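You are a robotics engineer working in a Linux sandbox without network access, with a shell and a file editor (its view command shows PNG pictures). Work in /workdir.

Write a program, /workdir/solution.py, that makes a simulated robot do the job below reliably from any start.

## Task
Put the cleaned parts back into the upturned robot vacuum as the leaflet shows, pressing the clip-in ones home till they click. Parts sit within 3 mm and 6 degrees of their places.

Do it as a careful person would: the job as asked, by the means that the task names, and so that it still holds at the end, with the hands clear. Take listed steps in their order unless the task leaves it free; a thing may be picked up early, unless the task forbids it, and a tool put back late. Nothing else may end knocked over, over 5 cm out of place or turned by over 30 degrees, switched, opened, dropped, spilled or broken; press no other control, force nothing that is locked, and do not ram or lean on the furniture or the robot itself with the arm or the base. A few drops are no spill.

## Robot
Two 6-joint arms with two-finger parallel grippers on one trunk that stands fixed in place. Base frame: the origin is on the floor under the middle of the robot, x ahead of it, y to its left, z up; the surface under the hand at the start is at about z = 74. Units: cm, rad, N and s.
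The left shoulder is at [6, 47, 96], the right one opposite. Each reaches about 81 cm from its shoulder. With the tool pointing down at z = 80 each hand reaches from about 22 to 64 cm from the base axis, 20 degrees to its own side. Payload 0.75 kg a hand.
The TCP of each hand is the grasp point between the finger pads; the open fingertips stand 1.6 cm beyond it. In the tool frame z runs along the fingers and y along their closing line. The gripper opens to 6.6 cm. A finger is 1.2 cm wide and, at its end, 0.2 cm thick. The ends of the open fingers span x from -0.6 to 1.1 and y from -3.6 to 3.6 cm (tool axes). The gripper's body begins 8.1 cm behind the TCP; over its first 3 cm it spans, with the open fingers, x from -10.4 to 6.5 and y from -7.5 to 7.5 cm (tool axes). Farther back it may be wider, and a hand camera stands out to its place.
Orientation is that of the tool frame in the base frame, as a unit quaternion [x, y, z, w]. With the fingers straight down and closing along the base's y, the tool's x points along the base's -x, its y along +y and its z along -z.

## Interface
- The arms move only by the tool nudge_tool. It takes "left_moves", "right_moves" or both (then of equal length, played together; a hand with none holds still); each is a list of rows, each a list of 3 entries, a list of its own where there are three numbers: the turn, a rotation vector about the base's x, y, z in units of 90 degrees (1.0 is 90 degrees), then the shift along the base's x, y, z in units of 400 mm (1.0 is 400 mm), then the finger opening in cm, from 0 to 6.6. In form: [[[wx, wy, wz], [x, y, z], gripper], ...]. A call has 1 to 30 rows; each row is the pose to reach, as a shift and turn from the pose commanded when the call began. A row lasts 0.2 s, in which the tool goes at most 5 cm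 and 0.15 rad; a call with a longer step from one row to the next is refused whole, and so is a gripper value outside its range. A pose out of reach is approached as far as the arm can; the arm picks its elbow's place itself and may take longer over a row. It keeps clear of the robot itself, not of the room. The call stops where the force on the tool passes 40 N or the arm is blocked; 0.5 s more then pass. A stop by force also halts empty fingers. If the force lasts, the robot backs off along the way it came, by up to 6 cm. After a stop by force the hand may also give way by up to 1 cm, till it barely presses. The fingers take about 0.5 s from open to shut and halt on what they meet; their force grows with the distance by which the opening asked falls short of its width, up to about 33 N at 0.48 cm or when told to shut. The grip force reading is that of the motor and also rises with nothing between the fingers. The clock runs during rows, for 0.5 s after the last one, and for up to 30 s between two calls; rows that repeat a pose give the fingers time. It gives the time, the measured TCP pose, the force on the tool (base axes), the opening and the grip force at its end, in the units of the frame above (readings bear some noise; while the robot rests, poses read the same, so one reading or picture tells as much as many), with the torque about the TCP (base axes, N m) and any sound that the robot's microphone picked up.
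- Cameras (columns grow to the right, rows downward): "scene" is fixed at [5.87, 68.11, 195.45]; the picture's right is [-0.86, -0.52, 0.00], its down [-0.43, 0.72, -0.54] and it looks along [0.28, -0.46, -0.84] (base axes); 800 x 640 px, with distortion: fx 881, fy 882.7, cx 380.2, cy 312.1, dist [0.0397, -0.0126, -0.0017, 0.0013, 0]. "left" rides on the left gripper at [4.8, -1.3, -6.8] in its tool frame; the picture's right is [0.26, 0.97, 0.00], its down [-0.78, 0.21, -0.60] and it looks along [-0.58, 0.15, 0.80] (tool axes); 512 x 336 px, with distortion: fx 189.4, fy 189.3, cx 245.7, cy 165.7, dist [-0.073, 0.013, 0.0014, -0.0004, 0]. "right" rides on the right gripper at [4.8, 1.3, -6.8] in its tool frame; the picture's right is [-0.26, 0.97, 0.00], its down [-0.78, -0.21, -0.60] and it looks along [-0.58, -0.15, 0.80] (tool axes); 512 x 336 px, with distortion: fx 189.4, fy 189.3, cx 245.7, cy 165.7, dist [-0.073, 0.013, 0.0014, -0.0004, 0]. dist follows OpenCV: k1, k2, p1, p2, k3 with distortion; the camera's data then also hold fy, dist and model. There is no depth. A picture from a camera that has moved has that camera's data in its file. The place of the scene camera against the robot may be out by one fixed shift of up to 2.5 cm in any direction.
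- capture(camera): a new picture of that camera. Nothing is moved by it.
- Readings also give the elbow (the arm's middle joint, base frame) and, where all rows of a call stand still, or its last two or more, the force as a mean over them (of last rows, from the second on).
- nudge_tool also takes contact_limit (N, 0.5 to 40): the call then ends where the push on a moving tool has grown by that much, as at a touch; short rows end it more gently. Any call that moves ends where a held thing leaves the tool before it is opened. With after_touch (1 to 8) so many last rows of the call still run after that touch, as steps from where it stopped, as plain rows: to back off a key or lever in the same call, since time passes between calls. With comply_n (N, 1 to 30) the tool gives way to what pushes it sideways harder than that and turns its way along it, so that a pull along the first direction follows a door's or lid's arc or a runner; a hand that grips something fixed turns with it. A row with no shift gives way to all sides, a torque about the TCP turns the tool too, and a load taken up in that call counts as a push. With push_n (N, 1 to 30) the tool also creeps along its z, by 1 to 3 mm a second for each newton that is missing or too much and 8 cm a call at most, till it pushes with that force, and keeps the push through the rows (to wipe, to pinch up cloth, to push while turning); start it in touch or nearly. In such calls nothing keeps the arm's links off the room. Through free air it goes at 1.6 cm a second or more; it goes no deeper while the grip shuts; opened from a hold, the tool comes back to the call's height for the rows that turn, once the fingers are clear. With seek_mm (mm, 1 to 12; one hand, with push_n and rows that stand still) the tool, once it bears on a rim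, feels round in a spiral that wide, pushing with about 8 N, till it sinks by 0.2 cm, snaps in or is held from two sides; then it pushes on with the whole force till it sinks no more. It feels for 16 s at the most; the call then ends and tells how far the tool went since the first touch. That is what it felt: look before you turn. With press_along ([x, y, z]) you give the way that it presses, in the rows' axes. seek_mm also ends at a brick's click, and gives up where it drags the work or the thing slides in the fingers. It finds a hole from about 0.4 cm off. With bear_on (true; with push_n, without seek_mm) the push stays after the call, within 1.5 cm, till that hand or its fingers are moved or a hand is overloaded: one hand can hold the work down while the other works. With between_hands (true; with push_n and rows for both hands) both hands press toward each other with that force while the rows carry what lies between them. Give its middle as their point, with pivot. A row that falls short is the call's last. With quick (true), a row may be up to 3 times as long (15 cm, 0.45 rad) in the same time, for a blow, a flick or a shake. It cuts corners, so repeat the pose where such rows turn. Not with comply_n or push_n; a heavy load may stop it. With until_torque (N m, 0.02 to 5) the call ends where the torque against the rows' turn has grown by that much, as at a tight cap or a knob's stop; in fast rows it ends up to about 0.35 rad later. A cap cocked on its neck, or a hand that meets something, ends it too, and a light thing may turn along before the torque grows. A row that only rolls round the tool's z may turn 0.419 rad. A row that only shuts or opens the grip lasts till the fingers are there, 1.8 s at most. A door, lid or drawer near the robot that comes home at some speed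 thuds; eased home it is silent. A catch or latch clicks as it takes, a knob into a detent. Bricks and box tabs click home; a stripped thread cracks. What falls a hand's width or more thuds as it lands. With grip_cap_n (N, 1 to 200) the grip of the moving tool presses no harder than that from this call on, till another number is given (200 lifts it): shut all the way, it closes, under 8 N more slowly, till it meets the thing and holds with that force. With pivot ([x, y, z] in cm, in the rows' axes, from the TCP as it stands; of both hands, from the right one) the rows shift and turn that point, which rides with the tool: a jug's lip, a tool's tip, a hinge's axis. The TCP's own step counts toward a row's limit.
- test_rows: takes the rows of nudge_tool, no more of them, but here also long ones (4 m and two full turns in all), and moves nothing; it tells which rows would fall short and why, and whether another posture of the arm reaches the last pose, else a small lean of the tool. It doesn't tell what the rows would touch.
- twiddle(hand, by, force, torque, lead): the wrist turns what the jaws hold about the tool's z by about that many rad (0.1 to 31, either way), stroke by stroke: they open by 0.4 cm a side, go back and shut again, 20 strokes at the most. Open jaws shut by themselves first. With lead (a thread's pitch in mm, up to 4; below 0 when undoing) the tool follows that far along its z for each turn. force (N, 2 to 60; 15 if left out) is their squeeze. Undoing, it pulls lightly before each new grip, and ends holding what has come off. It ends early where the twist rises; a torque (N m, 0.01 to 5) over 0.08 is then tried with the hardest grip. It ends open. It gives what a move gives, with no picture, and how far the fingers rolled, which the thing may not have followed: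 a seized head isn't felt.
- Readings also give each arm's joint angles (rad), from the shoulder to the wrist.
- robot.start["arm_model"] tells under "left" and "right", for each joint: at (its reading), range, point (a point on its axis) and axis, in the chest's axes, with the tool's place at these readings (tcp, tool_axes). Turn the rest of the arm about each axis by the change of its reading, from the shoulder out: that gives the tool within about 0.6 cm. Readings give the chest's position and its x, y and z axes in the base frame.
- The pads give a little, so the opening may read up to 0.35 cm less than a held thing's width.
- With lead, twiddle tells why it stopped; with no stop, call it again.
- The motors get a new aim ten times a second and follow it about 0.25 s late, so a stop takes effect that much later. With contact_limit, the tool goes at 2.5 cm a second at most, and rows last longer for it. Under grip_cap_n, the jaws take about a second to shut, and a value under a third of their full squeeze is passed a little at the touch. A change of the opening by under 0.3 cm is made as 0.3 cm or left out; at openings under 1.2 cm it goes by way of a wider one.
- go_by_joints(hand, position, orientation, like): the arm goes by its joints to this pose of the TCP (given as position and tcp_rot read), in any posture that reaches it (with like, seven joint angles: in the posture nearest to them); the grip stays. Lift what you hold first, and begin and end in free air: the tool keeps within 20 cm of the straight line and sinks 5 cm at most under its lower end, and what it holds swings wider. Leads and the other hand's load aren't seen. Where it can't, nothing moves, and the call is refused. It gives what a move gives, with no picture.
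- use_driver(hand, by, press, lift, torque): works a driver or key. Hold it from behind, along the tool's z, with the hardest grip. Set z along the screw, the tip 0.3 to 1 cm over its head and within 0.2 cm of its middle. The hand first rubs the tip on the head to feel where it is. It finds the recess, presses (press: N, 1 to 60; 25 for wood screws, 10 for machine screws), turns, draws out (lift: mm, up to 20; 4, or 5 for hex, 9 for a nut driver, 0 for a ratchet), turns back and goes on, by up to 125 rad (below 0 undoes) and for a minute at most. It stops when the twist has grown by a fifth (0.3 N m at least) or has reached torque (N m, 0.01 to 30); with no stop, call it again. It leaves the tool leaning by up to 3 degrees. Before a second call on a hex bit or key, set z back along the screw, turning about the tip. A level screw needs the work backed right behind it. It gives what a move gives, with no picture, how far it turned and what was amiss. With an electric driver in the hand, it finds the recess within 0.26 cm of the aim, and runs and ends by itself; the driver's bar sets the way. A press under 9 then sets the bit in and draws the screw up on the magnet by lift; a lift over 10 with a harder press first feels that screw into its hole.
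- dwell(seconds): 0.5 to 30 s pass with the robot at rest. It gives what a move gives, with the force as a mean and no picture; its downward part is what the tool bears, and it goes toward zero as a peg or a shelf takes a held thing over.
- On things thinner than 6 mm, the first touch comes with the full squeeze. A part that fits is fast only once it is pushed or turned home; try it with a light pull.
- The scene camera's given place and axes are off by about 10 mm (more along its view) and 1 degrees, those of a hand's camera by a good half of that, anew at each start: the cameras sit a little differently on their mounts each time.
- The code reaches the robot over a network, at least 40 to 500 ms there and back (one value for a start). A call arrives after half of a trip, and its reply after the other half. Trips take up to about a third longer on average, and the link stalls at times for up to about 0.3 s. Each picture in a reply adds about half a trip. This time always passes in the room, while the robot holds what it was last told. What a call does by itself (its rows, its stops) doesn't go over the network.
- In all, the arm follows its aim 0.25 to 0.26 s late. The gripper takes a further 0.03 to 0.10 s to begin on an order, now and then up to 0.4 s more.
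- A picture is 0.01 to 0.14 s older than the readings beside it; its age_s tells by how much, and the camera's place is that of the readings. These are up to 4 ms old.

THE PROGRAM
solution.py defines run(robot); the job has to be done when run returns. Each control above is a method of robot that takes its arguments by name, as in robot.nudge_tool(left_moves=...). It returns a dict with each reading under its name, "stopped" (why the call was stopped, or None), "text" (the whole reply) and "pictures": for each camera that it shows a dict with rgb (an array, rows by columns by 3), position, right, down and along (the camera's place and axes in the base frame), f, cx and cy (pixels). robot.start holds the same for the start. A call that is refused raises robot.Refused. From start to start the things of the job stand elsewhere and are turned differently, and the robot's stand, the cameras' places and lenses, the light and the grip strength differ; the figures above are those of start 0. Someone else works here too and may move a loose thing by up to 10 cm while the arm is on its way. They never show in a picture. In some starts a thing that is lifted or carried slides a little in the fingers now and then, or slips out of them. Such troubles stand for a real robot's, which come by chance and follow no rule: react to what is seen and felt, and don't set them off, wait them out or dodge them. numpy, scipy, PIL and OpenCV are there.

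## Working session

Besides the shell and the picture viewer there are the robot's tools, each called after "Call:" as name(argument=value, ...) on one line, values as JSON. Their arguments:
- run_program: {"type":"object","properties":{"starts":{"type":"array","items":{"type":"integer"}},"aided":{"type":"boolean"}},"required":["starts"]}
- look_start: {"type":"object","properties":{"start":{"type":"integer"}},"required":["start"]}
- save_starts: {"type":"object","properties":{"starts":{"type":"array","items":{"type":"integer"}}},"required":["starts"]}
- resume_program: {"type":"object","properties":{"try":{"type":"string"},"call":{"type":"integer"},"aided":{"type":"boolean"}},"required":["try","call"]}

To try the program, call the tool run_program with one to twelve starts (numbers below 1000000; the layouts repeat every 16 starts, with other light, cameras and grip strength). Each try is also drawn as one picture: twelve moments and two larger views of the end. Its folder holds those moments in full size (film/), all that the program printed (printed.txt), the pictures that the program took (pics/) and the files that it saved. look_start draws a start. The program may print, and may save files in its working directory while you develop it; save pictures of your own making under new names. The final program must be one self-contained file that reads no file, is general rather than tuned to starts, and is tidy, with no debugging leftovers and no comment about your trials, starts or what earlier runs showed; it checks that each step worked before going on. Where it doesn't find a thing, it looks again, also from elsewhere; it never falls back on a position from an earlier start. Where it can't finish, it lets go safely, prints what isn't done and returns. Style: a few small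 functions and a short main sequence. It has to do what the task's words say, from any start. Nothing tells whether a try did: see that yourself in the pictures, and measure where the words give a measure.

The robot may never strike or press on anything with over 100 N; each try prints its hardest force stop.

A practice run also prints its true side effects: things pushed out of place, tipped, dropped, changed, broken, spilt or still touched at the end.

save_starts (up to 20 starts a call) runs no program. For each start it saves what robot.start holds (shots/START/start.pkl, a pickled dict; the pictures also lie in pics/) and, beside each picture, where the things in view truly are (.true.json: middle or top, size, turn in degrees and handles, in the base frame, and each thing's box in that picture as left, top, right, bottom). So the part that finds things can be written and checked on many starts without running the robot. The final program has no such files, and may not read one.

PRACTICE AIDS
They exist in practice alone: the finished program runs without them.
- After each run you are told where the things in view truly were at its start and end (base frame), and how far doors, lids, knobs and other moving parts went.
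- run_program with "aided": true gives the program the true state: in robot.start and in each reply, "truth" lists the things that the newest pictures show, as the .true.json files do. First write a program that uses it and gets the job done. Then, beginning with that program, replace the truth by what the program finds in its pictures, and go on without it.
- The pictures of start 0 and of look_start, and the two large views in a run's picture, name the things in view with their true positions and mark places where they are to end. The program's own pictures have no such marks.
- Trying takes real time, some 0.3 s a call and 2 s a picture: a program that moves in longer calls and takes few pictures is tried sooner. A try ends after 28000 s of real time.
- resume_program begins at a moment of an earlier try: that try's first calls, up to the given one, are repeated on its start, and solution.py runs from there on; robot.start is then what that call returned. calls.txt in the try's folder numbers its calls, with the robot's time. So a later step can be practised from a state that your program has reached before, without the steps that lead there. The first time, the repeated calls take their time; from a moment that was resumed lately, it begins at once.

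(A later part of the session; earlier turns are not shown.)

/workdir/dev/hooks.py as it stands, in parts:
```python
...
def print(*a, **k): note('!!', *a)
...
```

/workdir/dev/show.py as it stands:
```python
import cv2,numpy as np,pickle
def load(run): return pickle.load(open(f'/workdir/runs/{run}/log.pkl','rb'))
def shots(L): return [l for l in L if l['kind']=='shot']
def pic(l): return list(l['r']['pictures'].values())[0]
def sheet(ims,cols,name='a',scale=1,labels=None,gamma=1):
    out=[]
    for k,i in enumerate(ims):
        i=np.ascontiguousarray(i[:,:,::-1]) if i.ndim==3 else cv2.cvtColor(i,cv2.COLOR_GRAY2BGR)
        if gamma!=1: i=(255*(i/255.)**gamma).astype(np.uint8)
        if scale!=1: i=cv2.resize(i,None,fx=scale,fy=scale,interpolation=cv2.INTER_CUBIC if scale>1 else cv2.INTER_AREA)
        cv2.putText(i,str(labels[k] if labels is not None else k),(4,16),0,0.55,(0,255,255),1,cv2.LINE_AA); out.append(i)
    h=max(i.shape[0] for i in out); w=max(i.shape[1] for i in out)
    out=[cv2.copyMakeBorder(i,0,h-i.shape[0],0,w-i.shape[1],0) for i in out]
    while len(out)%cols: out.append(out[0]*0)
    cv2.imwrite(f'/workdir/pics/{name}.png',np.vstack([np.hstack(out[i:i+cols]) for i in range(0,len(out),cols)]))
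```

Call:
run_program(starts=[4,10,13,17,23,24], aided=true)

```text
start 4: the program ran to its end; ended at 2309 s after 1370 calls; force stops 0; side effects: none; picture: runs/017_start4/film.png
truly, at the start (base frame, cm): robot vacuum middle [51.6, -6.6, 77.9], turned -91.0 degrees; battery pack middle [43.9, 37.4, 75.0], turned 65.0 degrees; brush roller middle [31.8, -25.3, 75.4], turned 85.0 degrees; brush roller middle [43.9, -51.4, 75.4], turned -175.0 degrees; foam filter middle [33.7, -41.1, 74.6], turned 162.0 degrees; pleated filter middle [36.5, -58.2, 74.7], turned -156.0 degrees; battery cover middle [62.6, 29.0, 74.5], turned -150.0 degrees; drive wheel unit middle [51.4, 18.5, 75.6], turned -163.0 degrees; drive wheel unit middle [38.4, 22.1, 75.6], turned 79.0 degrees; swivel caster middle [35.4, 38.9, 75.7], turned 8.0 degrees; side brush middle [60.8, 18.4, 74.8], turned -49.0 degrees; side brush middle [51.6, 37.4, 74.8], turned 86.0 degrees; roller guard middle [44.6, -34.7, 75.2], turned -101.0 degrees; dust cassette middle [76.5, -26.5, 76.0], turned -19.0 degrees; cassette lid middle [64.1, -50.5, 74.5], turned -32.0 degrees
truly, at the end (base frame, cm): robot vacuum middle [49.9, -9.0, 77.9], turned -100.0 degrees; brush roller middle [48.7, -8.9, 80.2], turned -100.0 degrees; brush roller middle [52.1, -9.4, 80.2], turned 80.0 degrees; battery cover middle [43.0, -7.8, 80.9], turned 80.0 degrees; drive wheel unit middle [48.5, -20.3, 80.7], turned -100.0 degrees; drive wheel unit middle [52.3, 2.0, 80.7], turned 80.0 degrees; swivel caster middle [37.7, -6.9, 81.3], turned 77.0 degrees; side brush middle [38.9, -16.3, 81.9], turned 80.0 degrees; side brush middle [42.0, 1.5, 81.9], turned 80.0 degrees; roller guard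 middle [50.4, -9.1, 81.5], turned 80.0 degrees; dust cassette middle [59.1, -10.6, 79.4], turned -100.0 degrees; cassette lid middle [59.1, -10.6, 81.3], turned 80.0 degrees
[]

start 10: the program ran to its end; ended at 1578 s after 1023 calls; force stops 0; side effects: none; picture: runs/017_start10/film.png
truly, at the start (base frame, cm): robot vacuum middle [40.3, -12.0, 77.9], turned -85.0 degrees; battery pack middle [26.7, 11.1, 75.0], turned -82.0 degrees; brush roller middle [24.2, -50.6, 75.4], turned 70.0 degrees; brush roller middle [31.2, -47.0, 75.4], turned -90.0 degrees; foam filter middle [25.7, -65.9, 74.6], turned 160.0 degrees; pleated filter middle [38.3, -60.2, 74.7], turned -85.0 degrees; battery cover middle [34.8, 21.0, 74.5], turned 162.0 degrees; drive wheel unit middle [49.5, 12.3, 75.6], turned -160.0 degrees; drive wheel unit middle [28.3, 32.4, 75.6], turned -50.0 degrees; swivel caster middle [41.7, 8.8, 75.7], turned -85.0 degrees; side brush middle [21.6, 11.7, 74.8], turned -90.0 degrees; side brush middle [47.3, 37.7, 74.8], turned -38.0 degrees; roller guard middle [41.6, -43.2, 75.2], turned -114.0 degrees; dust cassette middle [61.9, -44.0, 76.0], turned 39.0 degrees; cassette lid middle [53.0, -60.9, 74.5], turned -164.0 degrees; leaflet middle [69.0, 17.0, 87.3], turned -90.0 degrees
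truly, at the end (base frame, cm): robot vacuum middle [40.3, -11.9, 77.9], turned -85.0 degrees; brush roller middle [39.2, -12.0, 80.2], turned -85.0 degrees; brush roller middle [42.4, -11.7, 80.2], turned -85.0 degrees; battery cover middle [33.4, -12.5, 80.9], turned -85.0 degrees; drive wheel unit middle [39.9, -0.6, 80.8], turned -85.0 degrees; drive wheel unit middle [41.8, -23.1, 80.7], turned 95.0 degrees; swivel caster middle [28.0, -12.9, 81.3], turned -82.0 degrees; side brush middle [31.5, -21.7, 81.9], turned -86.0 degrees; side brush middle [30.0, -3.7, 81.9], turned 94.0 degrees; roller guard middle [40.8, -11.9, 81.5], turned 95.0 degrees; dust cassette middle [49.6, -11.2, 79.4], turned -86.0 degrees; cassette lid middle [49.6, -11.2, 81.3], turned -85.0 degrees
[]

start 13: the program ran to its end; ended at 1705 s after 1186 calls; force stops 0; side effects: none; picture: runs/017_start13/film.png
truly, at the start (base frame, cm): robot vacuum middle [45.5, -10.9, 77.9], turned -90.0 degrees; battery pack middle [50.2, 13.8, 75.0], turned 81.0 degrees; brush roller middle [43.1, -40.6, 75.4], turned 87.0 degrees; brush roller middle [32.1, -42.4, 75.4], turned -81.0 degrees; foam filter middle [31.1, -64.0, 74.6], turned -12.0 degrees; pleated filter middle [39.3, -59.7, 74.7], turned -35.0 degrees; battery cover middle [51.1, 31.5, 74.5], turned -13.0 degrees; drive wheel unit middle [36.9, 11.4, 75.6], turned -85.0 degrees; drive wheel unit middle [27.4, 10.4, 75.6], turned -8.0 degrees; swivel caster middle [24.6, -0.9, 75.7], turned 122.0 degrees; side brush middle [60.2, 23.9, 74.8], turned -97.0 degrees; side brush middle [34.9, 37.5, 74.8], turned -105.0 degrees; roller guard middle [57.2, -47.1, 75.2], turned -176.0 degrees; dust cassette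 middle [61.6, -35.5, 76.0], turned -170.0 degrees; cassette lid middle [55.6, -58.8, 74.5], turned -35.0 degrees; leaflet middle [74.0, 17.0, 87.3], turned -90.0 degrees
truly, at the end (base frame, cm): robot vacuum middle [45.8, -10.9, 77.9], turned -91.0 degrees; brush roller middle [44.8, -10.9, 80.2], turned -91.0 degrees; brush roller middle [48.0, -10.9, 80.2], turned 89.0 degrees; battery cover middle [38.8, -10.8, 80.9], turned -90.0 degrees; drive wheel unit middle [46.2, -22.2, 80.7], turned -90.0 degrees; drive wheel unit middle [46.5, 0.5, 80.7], turned -91.0 degrees; swivel caster middle [33.4, -10.7, 81.3], turned 89.0 degrees; side brush middle [36.1, -19.8, 81.9], turned -90.0 degrees; side brush middle [36.3, -1.8, 81.9], turned 72.0 degrees; roller guard middle [46.3, -10.9, 81.5], turned -91.0 degrees; dust cassette middle [55.1, -11.0, 79.4], turned -91.0 degrees; cassette lid middle [55.1, -11.0, 81.3], turned 89.0 degrees
[]

start 17: the program ran to its end; ended at 2067 s after 1271 calls; force stops 0; side effects: none; picture: runs/017_start17/film.png
truly, at the start (base frame, cm): robot vacuum middle [46.2, -8.4, 77.9], turned -89.0 degrees; battery pack middle [41.3, 14.5, 75.0], turned -124.0 degrees; brush roller middle [28.1, -36.5, 75.4], turned 105.0 degrees; brush roller middle [34.8, -33.7, 75.4], turned -86.0 degrees; foam filter middle [35.3, -52.6, 74.6], turned 18.0 degrees; pleated filter middle [47.0, -52.6, 74.7], turned -41.0 degrees; battery cover middle [32.7, 38.8, 74.5], turned 10.0 degrees; drive wheel unit middle [42.0, 25.1, 75.6], turned -141.0 degrees; drive wheel unit middle [47.6, 38.8, 75.6], turned -31.0 degrees; swivel caster middle [32.8, 27.9, 75.7], turned -37.0 degrees; side brush middle [56.2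, 17.3, 74.8], turned 81.0 degrees; side brush middle [56.1, 36.4, 74.8], turned 50.0 degrees; roller guard middle [43.9, -35.9, 75.2], turned -101.0 degrees; dust cassette middle [62.6, -32.1, 76.0], turned -157.0 degrees; cassette lid middle [57.5, -51.2, 74.5], turned 109.0 degrees; leaflet middle [74.0, 22.0, 87.3], turned -90.0 degrees
truly, at the end (base frame, cm): robot vacuum middle [46.0, -8.2, 77.9], turned -88.0 degrees; brush roller middle [44.9, -8.3, 80.2], turned -88.0 degrees; brush roller middle [48.2, -8.1, 80.2], turned 92.0 degrees; battery cover middle [39.0, -8.5, 80.9], turned 92.0 degrees; drive wheel unit middle [46.9, -19.5, 80.8], turned -88.0 degrees; drive wheel unit middle [46.1, 3.1, 80.7], turned -88.0 degrees; swivel caster middle [33.6, -8.7, 81.3], turned 93.0 degrees; side brush middle [36.7, -17.6, 81.9], turned 93.0 degrees; side brush middle [36.1, 0.4, 81.9], turned 91.0 degrees; roller guard middle [46.5, -8.2, 81.5], turned 92.0 degrees; dust cassette middle [55.3, -7.9, 79.4], turned -88.0 degrees; cassette lid middle [55.3, -7.9, 81.3], turned -89.0 degrees
[]

start 23: the program ran to its end; ended at 3059 s after 1968 calls; force stops 0; side effects: none; picture: runs/017_start23/film.png
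truly, at the start (base frame, cm): robot vacuum middle [45.1, -7.0, 77.9], turned -90.0 degrees; battery pack middle [52.4, 26.0, 75.0], turned 15.0 degrees; brush roller middle [28.9, -37.0, 75.4], turned 90.0 degrees; brush roller middle [34.5, -33.5, 75.4], turned -95.0 degrees; foam filter middle [44.7, -53.7, 74.6], turned 50.0 degrees; pleated filter middle [55.2, -54.0, 74.7], turned 168.0 degrees; battery cover middle [42.0, 40.6, 74.5], turned 10.0 degrees; drive wheel unit middle [40.5, 13.2, 76.7], turned -64.0 degrees; drive wheel unit middle [42.5, 22.2, 75.6], turned -1.0 degrees; swivel caster middle [34.6, 29.9, 75.7], turned -131.0 degrees; side brush middle [55.1, 18.3, 74.8], turned -22.0 degrees; side brush middle [52.7, 37.3, 74.8], turned 51.0 degrees; roller guard middle [46.2, -39.0, 75.2], turned -98.0 degrees; dust cassette middle [69.7, -24.8, 76.0], turned -68.0 degrees; cassette lid middle [68.5, -47.2, 74.5], turned -62.0 degrees; leaflet middle [73.3, 18.8, 87.3], turned -94.0 degrees
truly, at the end (base frame, cm): robot vacuum middle [45.1, -6.4, 77.9], turned -87.0 degrees; brush roller middle [44.0, -6.5, 81.5], turned 93.0 degrees; brush roller middle [47.3, -6.2, 80.2], turned 93.0 degrees; battery cover middle [38.1, -6.7, 80.9], turned -88.0 degrees; drive wheel unit middle [46.1, -17.6, 80.7], turned -87.0 degrees; drive wheel unit middle [42.5, 22.2, 75.6], turned -1.0 degrees; swivel caster middle [32.8, -6.9, 81.3], turned 72.0 degrees; side brush middle [55.1, 18.3, 74.8], turned -22.0 degrees; side brush middle [52.7, 37.3, 74.8], turned 51.0 degrees; roller guard middle [46.9, -38.5, 75.2], turned -101.0 degrees; dust cassette middle [54.4, -5.9, 79.4], turned -88.0 degrees; cassette lid middle [54.4, -5.9, 81.3], turned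 93.0 degrees
['battery pack', 'roller guard']

start 24: the program ran to its end; ended at 1834 s after 1170 calls; force stops 0; side effects: none; picture: runs/017_start24/film.png
truly, at the start (base frame, cm): robot vacuum middle [37.7, -6.6, 77.9], turned -88.0 degrees; battery pack middle [31.3, 15.5, 75.0], turned 50.0 degrees; brush roller middle [31.9, -26.3, 75.4], turned 5.0 degrees; brush roller middle [67.1, -25.9, 75.4], turned 94.0 degrees; foam filter middle [43.7, -27.1, 74.6], turned -96.0 degrees; pleated filter middle [35.3, -56.3, 74.7], turned -97.0 degrees; battery cover middle [38.1, 43.3, 74.5], turned 84.0 degrees; drive wheel unit middle [26.4, 39.6, 75.6], turned -101.0 degrees; drive wheel unit middle [43.1, 18.3, 75.6], turned -91.0 degrees; swivel caster middle [34.5, 28.3, 75.7], turned -134.0 degrees; side brush middle [52.6, 26.2, 74.8], turned 63.0 degrees; side brush middle [52.6, 37.4, 74.8], turned -107.0 degrees; roller guard middle [28.9, -39.3, 75.2], turned 170.0 degrees; dust cassette middle [52.0, -34.3, 76.0], turned -94.0 degrees; cassette lid middle [51.0, -46.7, 74.5], turned -171.0 degrees; leaflet middle [68.6, 24.1, 87.3], turned -91.0 degrees
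truly, at the end (base frame, cm): robot vacuum middle [37.7, -6.6, 77.9], turned -88.0 degrees; brush roller middle [36.6, -6.7, 80.2], turned 92.0 degrees; brush roller middle [39.9, -6.6, 80.2], turned 92.0 degrees; battery cover middle [30.7, -6.8, 80.9], turned -88.0 degrees; drive wheel unit middle [38.6, -17.9, 80.7], turned 92.0 degrees; drive wheel unit middle [37.9, 4.7, 80.7], turned 92.0 degrees; swivel caster middle [25.3, -7.0, 81.3], turned 90.0 degrees; side brush middle [27.9, 2.1, 81.9], turned -89.0 degrees; side brush middle [28.4, -15.9, 81.9], turned -88.0 degrees; roller guard middle [38.2, -6.6, 81.5], turned -88.0 degrees; dust cassette middle [47.0, -6.3, 79.4], turned -88.0 degrees; cassette lid middle [47.0, -6.3, 81.3], turned -88.0 degrees
[]
```

```bash
cd /workdir/dev; grep -E "!!|rub|drag|lies_in|STEP|END" ../runs/017*/trace.txt | cut -c13-200; awk '{n=substr($1,2)+0} n>=1130' ../runs/017_start13/trace.txt | cut -c1-190
```

```text
start10/trace.txt:[901] drag n13 side brush by [ 5.36 -4.5 0. ] TRUE deck xy [-20.7 -12.5] foot -7.0 yaw -7 tilt 0 vac [40.3, -11.9] -85.0
start10/trace.txt:[1023] END cpu 29.225722125 MB 306
start13/trace.txt:[586] !! a part is no longer in the fingers
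start13/trace.txt:[772] !! a part is no longer in the fingers
start13/trace.txt:[1186] END cpu 37.557121616 MB 292
start17/trace.txt:[500] !! the foam filter has tipped in the fingers
start17/trace.txt:[501] !! a part is no longer in the fingers
start17/trace.txt:[754] !! the cassette lid does not go into its place
start17/trace.txt:[1271] END cpu 34.286325573 MB 294
start23/trace.txt:[141] lies_in_bay n2 False [0.14 -0.34 1.99] [-19.9 -0.9 -0.4] TRUE deck xy [ 0.1 -7. ] foot -1.5 yaw 0 tilt 20 vac [45.1, -7.0] -90.0
start23/trace.txt:[141] !! the battery pack lies askew
start23/trace.txt:[153] rub n12 battery pack TRUE deck xy [ 0.2 -7. ] foot -1.6 yaw 0 tilt 23 vac [45.0, -7.0] -90.0
start23/trace.txt:[164] lies_in_bay n2 False [0.13 -0.39 1.96] [-22.1 -0.7 -0.3] TRUE deck xy [ 0.1 -7. ] foot -1.6 yaw 0 tilt 22 vac [45.0, -7.1] -90.0
start23/trace.txt:[164] !! the battery pack lies askew
start23/trace.txt:[176] rub n12 battery pack TRUE deck xy [ 0.2 -7.1] foot -1.7 yaw 0 tilt 26 vac [44.9, -7.1] -90.0
start23/trace.txt:[187] lies_in_bay n2 False [0.11 -0.42 1.95] [-23.2 -0.3 -0.1] TRUE deck xy [ 0.2 -7. ] foot -1.6 yaw 0 tilt 24 vac [44.9, -7.1] -90.0
start23/trace.txt:[187] !! the battery pack lies askew
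start23/trace.txt:[200] rub n13 battery pack TRUE deck xy [ 0.1 -7.1] foot -1.6 yaw 0 tilt 24 vac [44.8, -7.2] -89.0
start23/trace.txt:[212] lies_in_bay n2 False [0.12 -0.39 1.95] [-22.3 -0.6 -0.2] TRUE deck xy [ 0.1 -7.1] foot -1.6 yaw 0 tilt 22 vac [44.8, -7.2] -89.0
start23/trace.txt:[212] !! the battery pack lies askew
start23/trace.txt:[226] rub n14 battery pack TRUE deck xy [ 0.1 -7. ] foot -1.6 yaw 0 tilt 23 vac [44.7, -7.2] -89.0
start23/trace.txt:[238] lies_in_bay n2 False [0.12 -0.38 1.95] [-21.8 -0.6 -0.2] TRUE deck xy [ 0.2 -7. ] foot -1.6 yaw 0 tilt 22 vac [44.7, -7.2] -89.0
start23/trace.txt:[238] !! the battery pack lies askew
start23/trace.txt:[251] rub n13 battery pack TRUE deck xy [ 0.2 -7. ] foot -1.6 yaw 0 tilt 24 vac [44.5, -7.3] -89.0
start23/trace.txt:[264] lies_in_bay n2 False [0.12 -0.4 1.95] [-22.3 -0.5 -0.2] TRUE deck xy [ 0.2 -7. ] foot -1.6 yaw 0 tilt 23 vac [44.5, -7.3] -89.0
start23/trace.txt:[264] !! the battery pack lies askew
start23/trace.txt:[278] rub n14 battery pack TRUE deck xy [ 0.1 -7.1] foot -1.6 yaw 0 tilt 25 vac [44.0, -7.7] -88.0
start23/trace.txt:[293] lies_in_bay n2 False [0.11 -0.44 1.94] [-23.8 -0.3 -0.2] TRUE deck xy [ 0.2 -7.1] foot -1.6 yaw 0 tilt 24 vac [44.0, -7.7] -88.0
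start23/trace.txt:[293] !! the battery pack lies askew
start23/trace.txt:[307] rub n14 battery pack TRUE deck xy [ 0. -7.] foot -1.7 yaw 0 tilt 25 vac [43.8, -7.8] -87.0
start23/trace.txt:[320] lies_in_bay n2 False [0.11 -0.42 1.94] [-23.4 -0.3 -0.1] TRUE deck xy [ 0. -7.1] foot -1.6 yaw 0 tilt 24 vac [43.8, -7.8] -87.0
start23/trace.txt:[320] !! the battery pack lies askew
start23/trace.txt:[320] STEP FAILED the battery pack could not be brought to its place
start23/trace.txt:[362] lies_in_bay n2 False [-0.21 -3.81 0.98] [-1.9 2.4 -1.6] TRUE deck xy [ 0.1 -3.3] foot -0.3 yaw 179 tilt 9 vac [43.8, -7.8] -87.0
start23/trace.txt:[362] !! the battery cover lies askew
start23/trace.txt:[548] lies_in_bay n2 False [-0.0 0.1 1.43] [0.6 -0.4 -0.2] TRUE deck xy [ 0. -1.1] foot -1.5 yaw 0 tilt 42 vac [43.8, -7.8] -87.0
start23/trace.txt:[548] !! the red roller lies askew
start23/trace.txt:[562] rub n14 red roller TRUE deck xy [-0. -1.1] foot -1.5 yaw 0 tilt 44 vac [44.7, -7.0] -88.0
start23/trace.txt:[579] lies_in_bay n2 False [0.01 0.13 1.27] [0.4 0.1 0.0] TRUE deck xy [ 0.1 -1.1] foot -1.5 yaw 0 tilt 43 vac [44.7, -6.9] -88.0
start23/trace.txt:[579] !! the red roller lies askew
start23/trace.txt:[592] rub n13 red roller TRUE deck xy [-0. -1.1] foot -1.5 yaw 0 tilt 45 vac [45.0, -6.6] -88.0
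start23/trace.txt:[608] lies_in_bay n3 False [-0.13 -0.64 1.85] [-25.7 -1.8 -1.0] TRUE deck xy [-0.1 -1.1] foot -1.5 yaw 0 tilt 45 vac [45.0, -6.6] -88.0
start23/trace.txt:[608] !! the red roller lies askew
start23/trace.txt:[625] rub n17 red roller TRUE deck xy [ 0.1 -1.2] foot -1.4 yaw 0 tilt 51 vac [44.3, -7.2] -87.0
start23/trace.txt:[643] lies_in_bay n3 False [-0.18 -0.36 2.2] [-0.9 -1.7 -0.3] TRUE deck xy [ 0. -1.2] foot -1.4 yaw 0 tilt 51 vac [44.3, -7.2] -87.0
start23/trace.txt:[643] !! the red roller lies askew
start23/trace.txt:[693] lies_in_bay n2 False [0.22 -0.41 2.22] [-23.2 0.3 -0.1] TRUE deck xy [-0.1 -1.1] foot -1.5 yaw -180 tilt 45 vac [44.1, -7.2] -87.0
start23/trace.txt:[693] !! the red roller lies askew
start23/trace.txt:[709] rub n16 red roller TRUE deck xy [-0.1 -1. ] foot -1.5 yaw -180 tilt 49 vac [45.5, -5.9] -88.0
start23/trace.txt:[802] !! the roller guard does not go into its place
start23/trace.txt:[887] !! the roller guard does not go into its place
start23/trace.txt:[983] !! the roller guard has tipped in the fingers
start23/trace.txt:[1086] !! the roller guard does not go into its place
start23/trace.txt:[1182] !! the roller guard does not go into its place
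start23/trace.txt:[1271] !! the roller guard does not go into its place
start23/trace.txt:[1358] !! the roller guard does not go into its place
start23/trace.txt:[1444] !! the roller guard does not go into its place
start23/trace.txt:[1444] STEP FAILED the roller guard could not be brought to its place
start23/trace.txt:[1652] lies_in_bay n3 False [0.53 -0.02 0.81] [8.6 -0.4 -0.1] TRUE deck xy [0.6 9.6] foot 0.4 yaw -180 tilt 0 vac [45.1, -6.3] -88.0
start23/trace.txt:[1652] !! the cassette lid lies askew
start23/trace.txt:[1871] lies_in_bay n2 False [1.25 0.05 2.7] [0.1 -44.2 0.4] TRUE deck xy [10.5 0.4] foot -1.7 yaw -180 tilt 46 vac [45.1, -6.4] -87.0
start23/trace.txt:[1871] !! the wheel unit lies askew
start23/trace.txt:[1968] END cpu 53.20034651 MB 331
start24/trace.txt:[231] drag n15 green roller by [-6.58 -2.39 0. ] TRUE deck xy [20.5 26.3] foot -7.0 yaw -176 tilt 90 vac [37.8, -6.6] -88.0
start24/trace.txt:[251] drag n17 green roller by [-3.5 -6.06 0. ] TRUE deck xy [21.4 24.9] foot -7.0 yaw -172 tilt 180 vac [37.8, -6.6] -88.0
start24/trace.txt:[267] drag n14 green roller by [-3.76 -1.37 0. ] TRUE deck xy [21.8 22.6] foot -7.0 yaw -170 tilt 90 vac [37.8, -6.6] -88.0
start24/trace.txt:[1170] END cpu 32.800514394 MB 273
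start4/trace.txt:[954] !! the fingers met something above the wheel unit
start4/trace.txt:[981] !! the fingers met something above the wheel unit
start4/trace.txt:[998] !! the fingers met something above the wheel unit
start4/trace.txt:[1370] END cpu 40.045864025 MB 290
[1130] check n0 q0.90 w2.08 held [-0.11 0.02 -0.04] [-0.1 4.7 -0.0]
[1130] find_deck_again n0 q0.58 a85 d [-0.05 0.12 -0.24] | rel [0.3 -0.22 1.06] [-0.8 0.4 1.0] TRUE deck xy [-9.1 -9.8] foot 0.3 yaw 177 tilt 4
[1132] check n0 q0.92 w2.08 held [-0.11 0.02 -0.04] [-0.1 4.7 -0.0]
[1132] find_deck_again n0 q0.61 a108 d [ 0.04 -0.03 0.03] | rel [-0.11 -0.58 2.33] [-1.5 2.0 0.9] TRUE deck xy [ -9.5 -10.1] foot 1.8 yaw 177 tilt 2
[1140] approach n8 [0.03 0.04 0.14] rot [-0.9 -0.3 0.2]
[1143] lower n3 above 0.67 off [0.1 0.02] rot [-1.2 -0.5 0.1] F [ 0.2 -0.3 7.6]
[1144] check n0 q0.86 w2.08 held [-0.11 0.02 -0.04] [-0.1 4.7 -0.0]
[1144] find_deck_again n0 q0.58 a99 d [-0.05 0.05 -0.03] | rel [0.05 -0.01 1.31] [0.4 -1.1 0.6] TRUE deck xy [-9.4 -9.5] foot 0.4 yaw 175 tilt 6
[1146] check n0 q0.88 w2.08 held [-0.11 0.02 -0.04] [-0.1 4.7 -0.0]
[1146] find_deck_again n0 q0.58 a109 d [ 0.06 -0.01 -0.01] | rel [-0.39 -0.24 2.22] [-0.6 0.4 0.1] TRUE deck xy [-9.8 -9.8] foot 1.4 yaw 175 tilt 4
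[1154] approach n8 [-0.03 -0.03 0.09] rot [-0.1 -0.4 0.1]
[1159] lower n5 above 0.00 off [-0.17 -0.35] rot [-1.3 -0.7 -0.7] F [ 0. -6.6 6.1]
[1160] check n0 q0.87 w2.08 held [-0.24 0.02 -0.07] [-0.1 11.9 -0.0]
[1160] find_deck_again n0 q0.60 a90 d [ 0.03 -0.02 0.27] | rel [-0.08 0.18 0.17] [-1.4 4.6 -2.7] TRUE deck xy [-9. -9.6] foot 0.1 yaw 173 tilt 1
[1171] approach n6 [-0.05 0.06 0.03] rot [-0.2 -0. 0.1]
[1175] lower n4 above 0.86 off [ 0.04 -0.08] rot [-0.1 -0.1 0.1] F [ 1.7 -1.8 2.2]
[1176] lean n1 -3.5 tip [36.7 -1.97 82.85] F [-3.7 7.2 2.8]
[1177] lean n1 -3.5 tip [36.71 -1.98 82.84] F [0.7 0.7 6.9]
[1178] lean n1 -3.5 tip [36.71 -1.98 82.84] F [-3.5 4. 10.6]
[1179] lean n1 -3.5 tip [36.71 -1.97 82.83] F [ 2.3 -1.3 14.7]
[1180] lean n1 -3.5 tip [36.7 -1.97 82.83] F [-1.5 3.6 17.5]
[1181] lean n1 -3.5 tip [36.69 -1.96 82.82] F [ 0.5 -0.4 19.4]
[1182] HEARD snap F [ 3.8 -3.6 25.6]
[1182] lean n1 -3.5 tip [36.72 -1.96 82.73] F [ 3.8 -3.6 25.6]
[1183] lean n1 24.5 tip [36.69 -2.01 82.72] F [ 1.7 -0.9 2.3]
[1184] press n21 HOME clicked True
[1186] END cpu 37.557121616 MB 292
```

View /workdir/runs/017_start13/film.png

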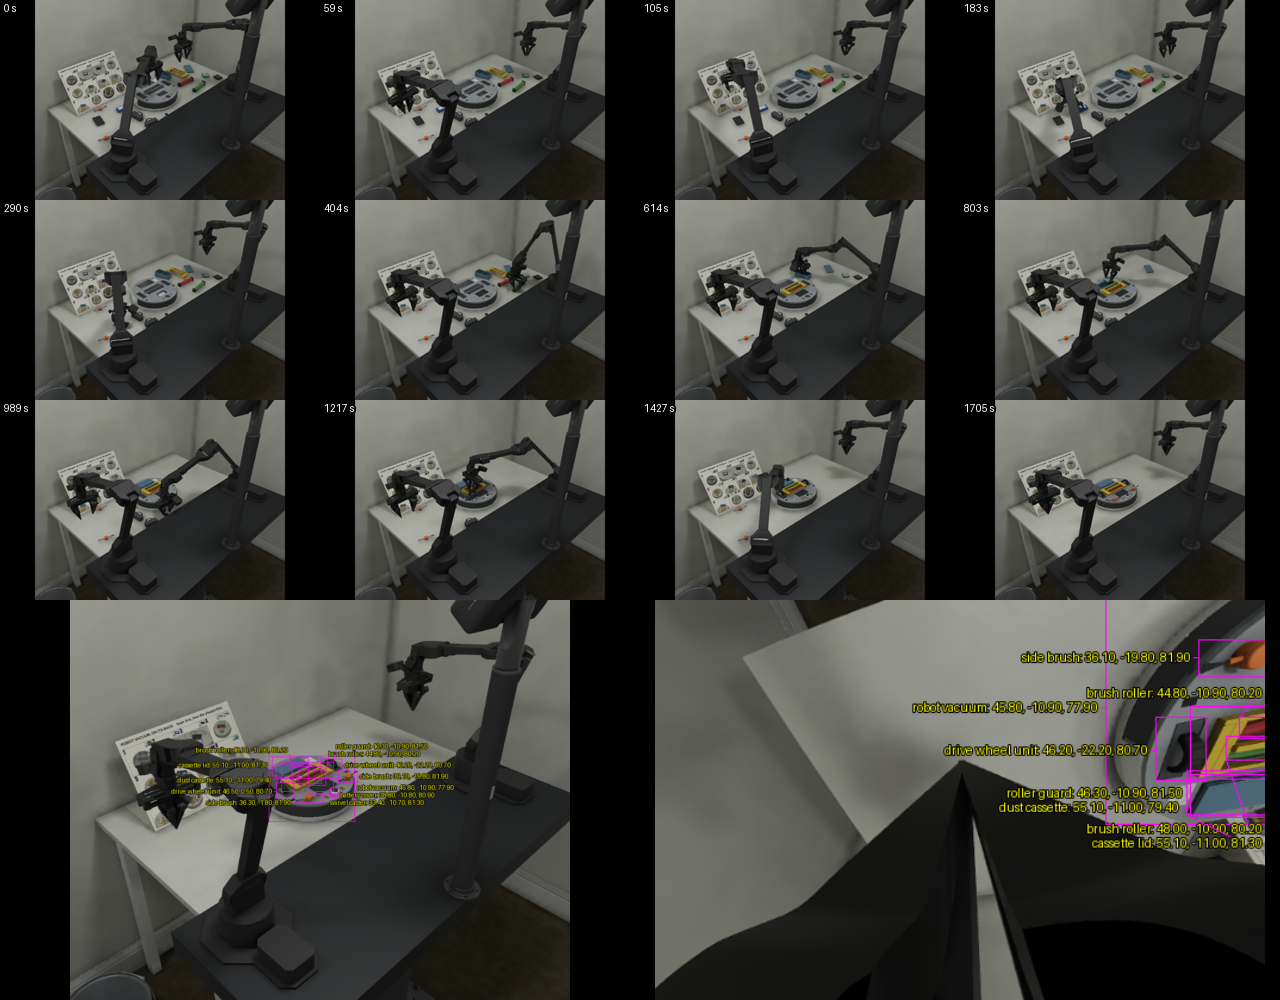

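```bash
cd /workdir/dev; for x in "017_start13 578 600" "017_start13 765 790" "017_start17 470 520" "017_start17 680 760" "017_start4 935 1030"; do set -- $x; echo "== $x"; awk -v a=$2 -v b=$3 '{n=substr($1,2)+0} n>=a&&n<=b' ../runs/$1/trace.txt | cut -c1-185; done; python3 - <<'EOF'
from lib import *
L=load('017_start13')
print([(l['n'],[t['yaw'] for t in l['r'].get('truth',[]) if t['name']=='side brush' and t['centre'][1]>-10]) for l in L if 1105<l['n']<1187 and l['n']%2==0])
EOF
```

```text
== 017_start13 578 600
[579] approach n5 [-0.08 0.05 0.13] rot [ 0.3 0.2 -0.4]
[582] lower n3 above 0.03 off [-0.02 0.02] rot [ 0.1 0.4 -0.3] F [-0.1 -0.7 1.7]
[585] check n0 q0.32 w5.59 held [-0.01 0.0 0.02] [-0.2 -0.4 -0.2]
[586] !! a part is no longer in the fingers
[588] choose_route n0 cassette lid right w5.6 tilt 20/20 turn 0 from [ 55. -59.] to [ 56. -12.]
[597] approach n6 [-0.11 -0.06 0.04] rot [-0.2 -0.1 0.2]
== 017_start13 765 790
[768] lower n9 above -0.06 off [-0.06 -0.01] rot [-0. -0.3 0.2] F [-2. 3.5 1.3]
[771] check n0 q0.81 w4.76 held [-0.13 0.02 0.05] [0.1 0.0 0.4]
[772] !! a part is no longer in the fingers
[775] choose_route n0 wheel unit left w5.0 tilt 35/-55 turn None from [39. 21.] to [40. -3.]
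[783] approach n6 [ 0.05 -0.04 0.11] rot [-0.1 -0.1 0.3]
== 017_start17 470 520
[470] lean n1 -3.5 tip [55.98 -8.44 81.71] F [-1.2 -1.3 4.3]
[471] lean n1 -3.5 tip [55.97 -8.45 81.69] F [-3.4 -4. 6.9]
[472] lean n1 -3.5 tip [55.99 -8.44 81.67] F [ 3.4 2.1 11.2]
[473] lean n1 -3.5 tip [55.98 -8.45 81.66] F [-1.5 -2.2 13.6]
[474] lean n1 -3.5 tip [55.98 -8.45 81.65] F [ 2.4 0.6 17.7]
[475] lean n1 -3.5 tip [55.98 -8.47 81.6 ] F [ 8.3 6.4 20.9]
[476] HEARD snap F [-2.1 -1.4 20.6]
[476] lean n1 -3.5 tip [56.01 -8.45 81.52] F [-2.1 -1.4 20.6]
[477] lean n1 24.5 tip [56. -8.42 81.54] F [3. 2.5 4.7]
[478] press n24 HOME clicked True
[481] choose_route n0 foam filter right w5.2 tilt 21/20 turn 0 from [ 35. -53.] to [ 56. -11.]
[489] approach n6 [-0.01 -0.04 0.09] rot [ 0.4 0.2 -0.1]
[493] lower n4 above -0.00 off [-0.05 -0.02] rot [ 0.3 0.5 -0.4] F [-2.6 0.5 2.7]
[496] check n0 q0.86 w3.26 held [0.03 0.12 0.0] [-0.8 -2.5 -0.1]
[500] check n0 q0.82 w3.26 held [0.23 0.12 0.64] [-0.8 -13.4 -0.2]
[500] find_deck_again n0 q0.54 a84 d [-0.1 -0.01 0.01] | rel [0.65 -0.13 4.35] [-13.4 -1.2 0.3] TRUE deck xy [3.4 9.3] foot 1.1 yaw 0 tilt 5
[500] !! the foam filter has tipped in the fingers
[501] !! a part is no longer in the fingers
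[503] choose_route n0 foam filter right w5.2 tilt -20/-20 turn 0 from [ 56. -30.] to [ 56. -11.]
[512] approach n6 [ 0.05 -0.05 0.13] rot [ 0.1 0.3 -0. ]
[516] lower n4 above -0.03 off [-0.16 0.04] rot [ 0. 0.2 -0.7] F [3.1 0.5 0.8]
[519] check n0 q0.83 w3.22 held [-0.02 -0.02 -0.11] [0.4 0.1 -0.2]
== 017_start17 680 760
[680] approach n13 [-0.05 0.01 0.09] rot [-0.4 0.8 0.4]
[692] lower n12 above 0.17 off [0.01 0.01] rot [0. 0.2 0. ] F [3.4 1.4 1.6]
[693] check n0 q0.47 w5.48 held [-0.37 -0.0 -0.21] [-0.6 -0.1 0.3]
[693] find_deck_again n0 q0.70 a73 d [-0.02 0.04 -0.01] | rel [-0.01 -0.02 0.64] [-0.2 0.2 0.3] TRUE deck xy [0.2 9.2] foot 0.4 yaw 0 tilt 0
[695] check n0 q0.50 w5.48 held [-0.37 -0.0 -0.21] [-0.6 -0.1 0.3]
[695] find_deck_again n0 q0.70 a70 d [ 0.04 -0.04 -0.02] | rel [0.21 -0.64 1.79] [-2.0 -0.7 0.7] TRUE deck xy [0.5 8.6] foot 1.4 yaw 0 tilt 2
[712] approach n17 [ 0.02 -0. 0.12] rot [ 0.2 -0.3 -0.1]
[719] lower n7 above 0.18 off [-0.04 -0. ] rot [ 0.5 -0.1 -0.5] F [-0.8 -1.4 2.9]
[720] check n0 q0.50 w5.48 held [-0.37 -0.0 -0.21] [-0.6 -0.1 0.3]
[720] find_deck_again n0 q0.70 a73 d [0.01 0.01 0.05] | rel [-0.02 -0.11 0.64] [0.2 0.4 -0.2] TRUE deck xy [0.3 9.1] foot 0.4 yaw -1 tilt 0
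[722] check n0 q0.46 w5.48 held [-0.37 -0.0 -0.21] [-0.6 -0.1 0.3]
[722] find_deck_again n0 q0.70 a71 d [ 0. -0.01 -0.04] | rel [0.18 -0.64 1.56] [-1.7 -0.6 0.1] TRUE deck xy [0.5 8.6] foot 1.2 yaw 0 tilt 2
[740] approach n18 [ 0.03 -0. 0.13] rot [-0.2 0.9 0.2]
[752] lower n12 above 0.13 off [0.08 0.04] rot [0.3 0.2 0.2] F [6.7 4.7 2.3]
[753] check n0 q0.46 w5.48 held [-0.37 -0.0 -0.21] [-0.6 -0.1 0.3]
[753] find_deck_again n0 q0.72 a71 d [-0.02 0.03 0.01] | rel [-0.15 -0.01 0.62] [-0.3 0.1 0.2] TRUE deck xy [0.2 9.2] foot 0.3 yaw 0 tilt 1
[754] !! the cassette lid does not go into its place
[757] check n0 q0.87 w5.48 held [-0.37 -0.0 -0.21] [-0.6 -0.1 0.3]
== 017_start4 935 1030
[936] choose_route n0 wheel unit right w1.9 tilt 20/10 turn 180 from [45. 1.] to [ 49. -20.]
[945] approach n7 [-0.01 -0.04 -0.11] rot [ 0.2 -0.3 -0.5]
[954] lower n9 above 0.58 off [0.05 0.03] rot [ 0.5 -0.5 -0.4] F [-4.8 -4.5 2.9]
[954] !! the fingers met something above the wheel unit
[954] locate n0 wheel unit at [-8.87 -6.37 -0.77] [8.0 8.5 86.5] TRUE deck xy [-8.2 -6.1] foot 0.0 yaw -91 tilt 3
[954] choose_route n0 wheel unit right w1.9 tilt -16/-5 turn 0 from [45. 1.] to [ 49. -20.]
[957] choose_route n0 wheel unit right w1.9 tilt 35/35 turn 0 from [46. 0.] to [ 49. -20.]
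[960] choose_route n0 wheel unit right w1.9 tilt -18/-15 turn 0 from [46. 1.] to [ 49. -20.]
[963] locate n0 wheel unit at [-7.7 -5.86 -0.23] [-7.4 -7.0 88.2] TRUE deck xy [-8.2 -5.9] foot 0.0 yaw -91 tilt 0
[963] choose_route n0 wheel unit right w1.9 tilt 26/35 turn 0 from [46. -0.] to [ 49. -20.]
[966] choose_route n0 wheel unit right w1.9 tilt 30/35 turn 0 from [45. 0.] to [ 49. -20.]
[975] approach n7 [ 0.01 -0.07 0.08] rot [ 0.4 -0.3 0.2]
[981] lower n6 above 1.35 off [ 0.16 -0. ] rot [ 1. -0.8 -0.5] F [4. 1.8 4.3]
[981] !! the fingers met something above the wheel unit
[981] locate n0 wheel unit at [-8.63 -6.28 -1.64] [-3.1 0.3 88.8] TRUE deck xy [-8.2 -5.8] foot 0.0 yaw -91 tilt 3
[981] choose_route n0 wheel unit right w1.9 tilt -18/-20 turn 0 from [45. 1.] to [ 49. -20.]
[991] approach n7 [ 0.04 -0.08 0.07] rot [-0.2 0.1 0.3]
[998] lower n7 above 0.89 off [0.06 0.04] rot [ 0.1 -0. 0.5] F [-6. -5.3 1.4]
[998] !! the fingers met something above the wheel unit
[998] locate n0 wheel unit at [-9.39 -5.75 -1.26] [-0.8 1.3 92.1] TRUE deck xy [-8.3 -5.9] foot 0.0 yaw -91 tilt 0
[998] choose_route n0 wheel unit right w1.9 tilt 35/35 turn 0 from [46. 1.] to [ 49. -20.]
[1001] choose_route n0 wheel unit right w1.9 tilt 18/10 turn 180 from [46. 1.] to [ 49. -20.]
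[1010] approach n7 [-0.04 -0.05 -0.02] rot [-0.3 0.7 -0.3]
[1018] lower n8 above -0.10 off [-0.11 -0.08] rot [-0.2 0.5 -0.2] F [-7. -7.4 1.2]
[1021] check n0 q0.74 w3.15 held [0.82 -0.01 -0.55] [-0.6 -11.0 -0.4]
[1024] check n0 q0.98 w3.15 held [0.82 -0.01 -0.55] [-0.6 -11.0 -0.4]
[1024] find_deck_again n0 q0.62 a47 d [-0.04 -0.04 0.08] | rel [-0.15 -0.25 6.28] [-3.6 0.2 -0.7] TRUE deck xy [11.2 0.4] foot 3.0 yaw 0 tilt 3
[(1106, [-105.0]), (1108, [-105.0]), (1110, [-105.0]), (1112, [-105.0]), (1114, [-104.0]), (1116, [174.0]), (1118, [87.0]), (1120, [86.0]), (1122, [86.0]), (1124, [86.0]), (1126, [86.0]), (1128, [86.0]), (1130, [86.0]), (1132, [86.0]), (1134, [85.0]), (1136, [85.0]), (1138, [85.0]), (1140, [85.0]), (1142, [84.0]), (1144, [84.0]), (1146, [84.0]), (1148, [84.0]), (1150, [84.0]), (1152, [84.0]), (1154, [84.0]), (1156, [83.0]), (1158, [83.0]), (1160, [82.0]), (1162, [72.0]), (1164, [72.0]), (1166, [72.0]), (1168, [72.0]), (1170, [72.0]), (1172, [72.0]), (1174, [72.0]), (1176, [72.0]), (1178, [72.0]), (1180, [72.0]), (1182, [72.0]), (1184, [72.0]), (1186, [72.0])]
```

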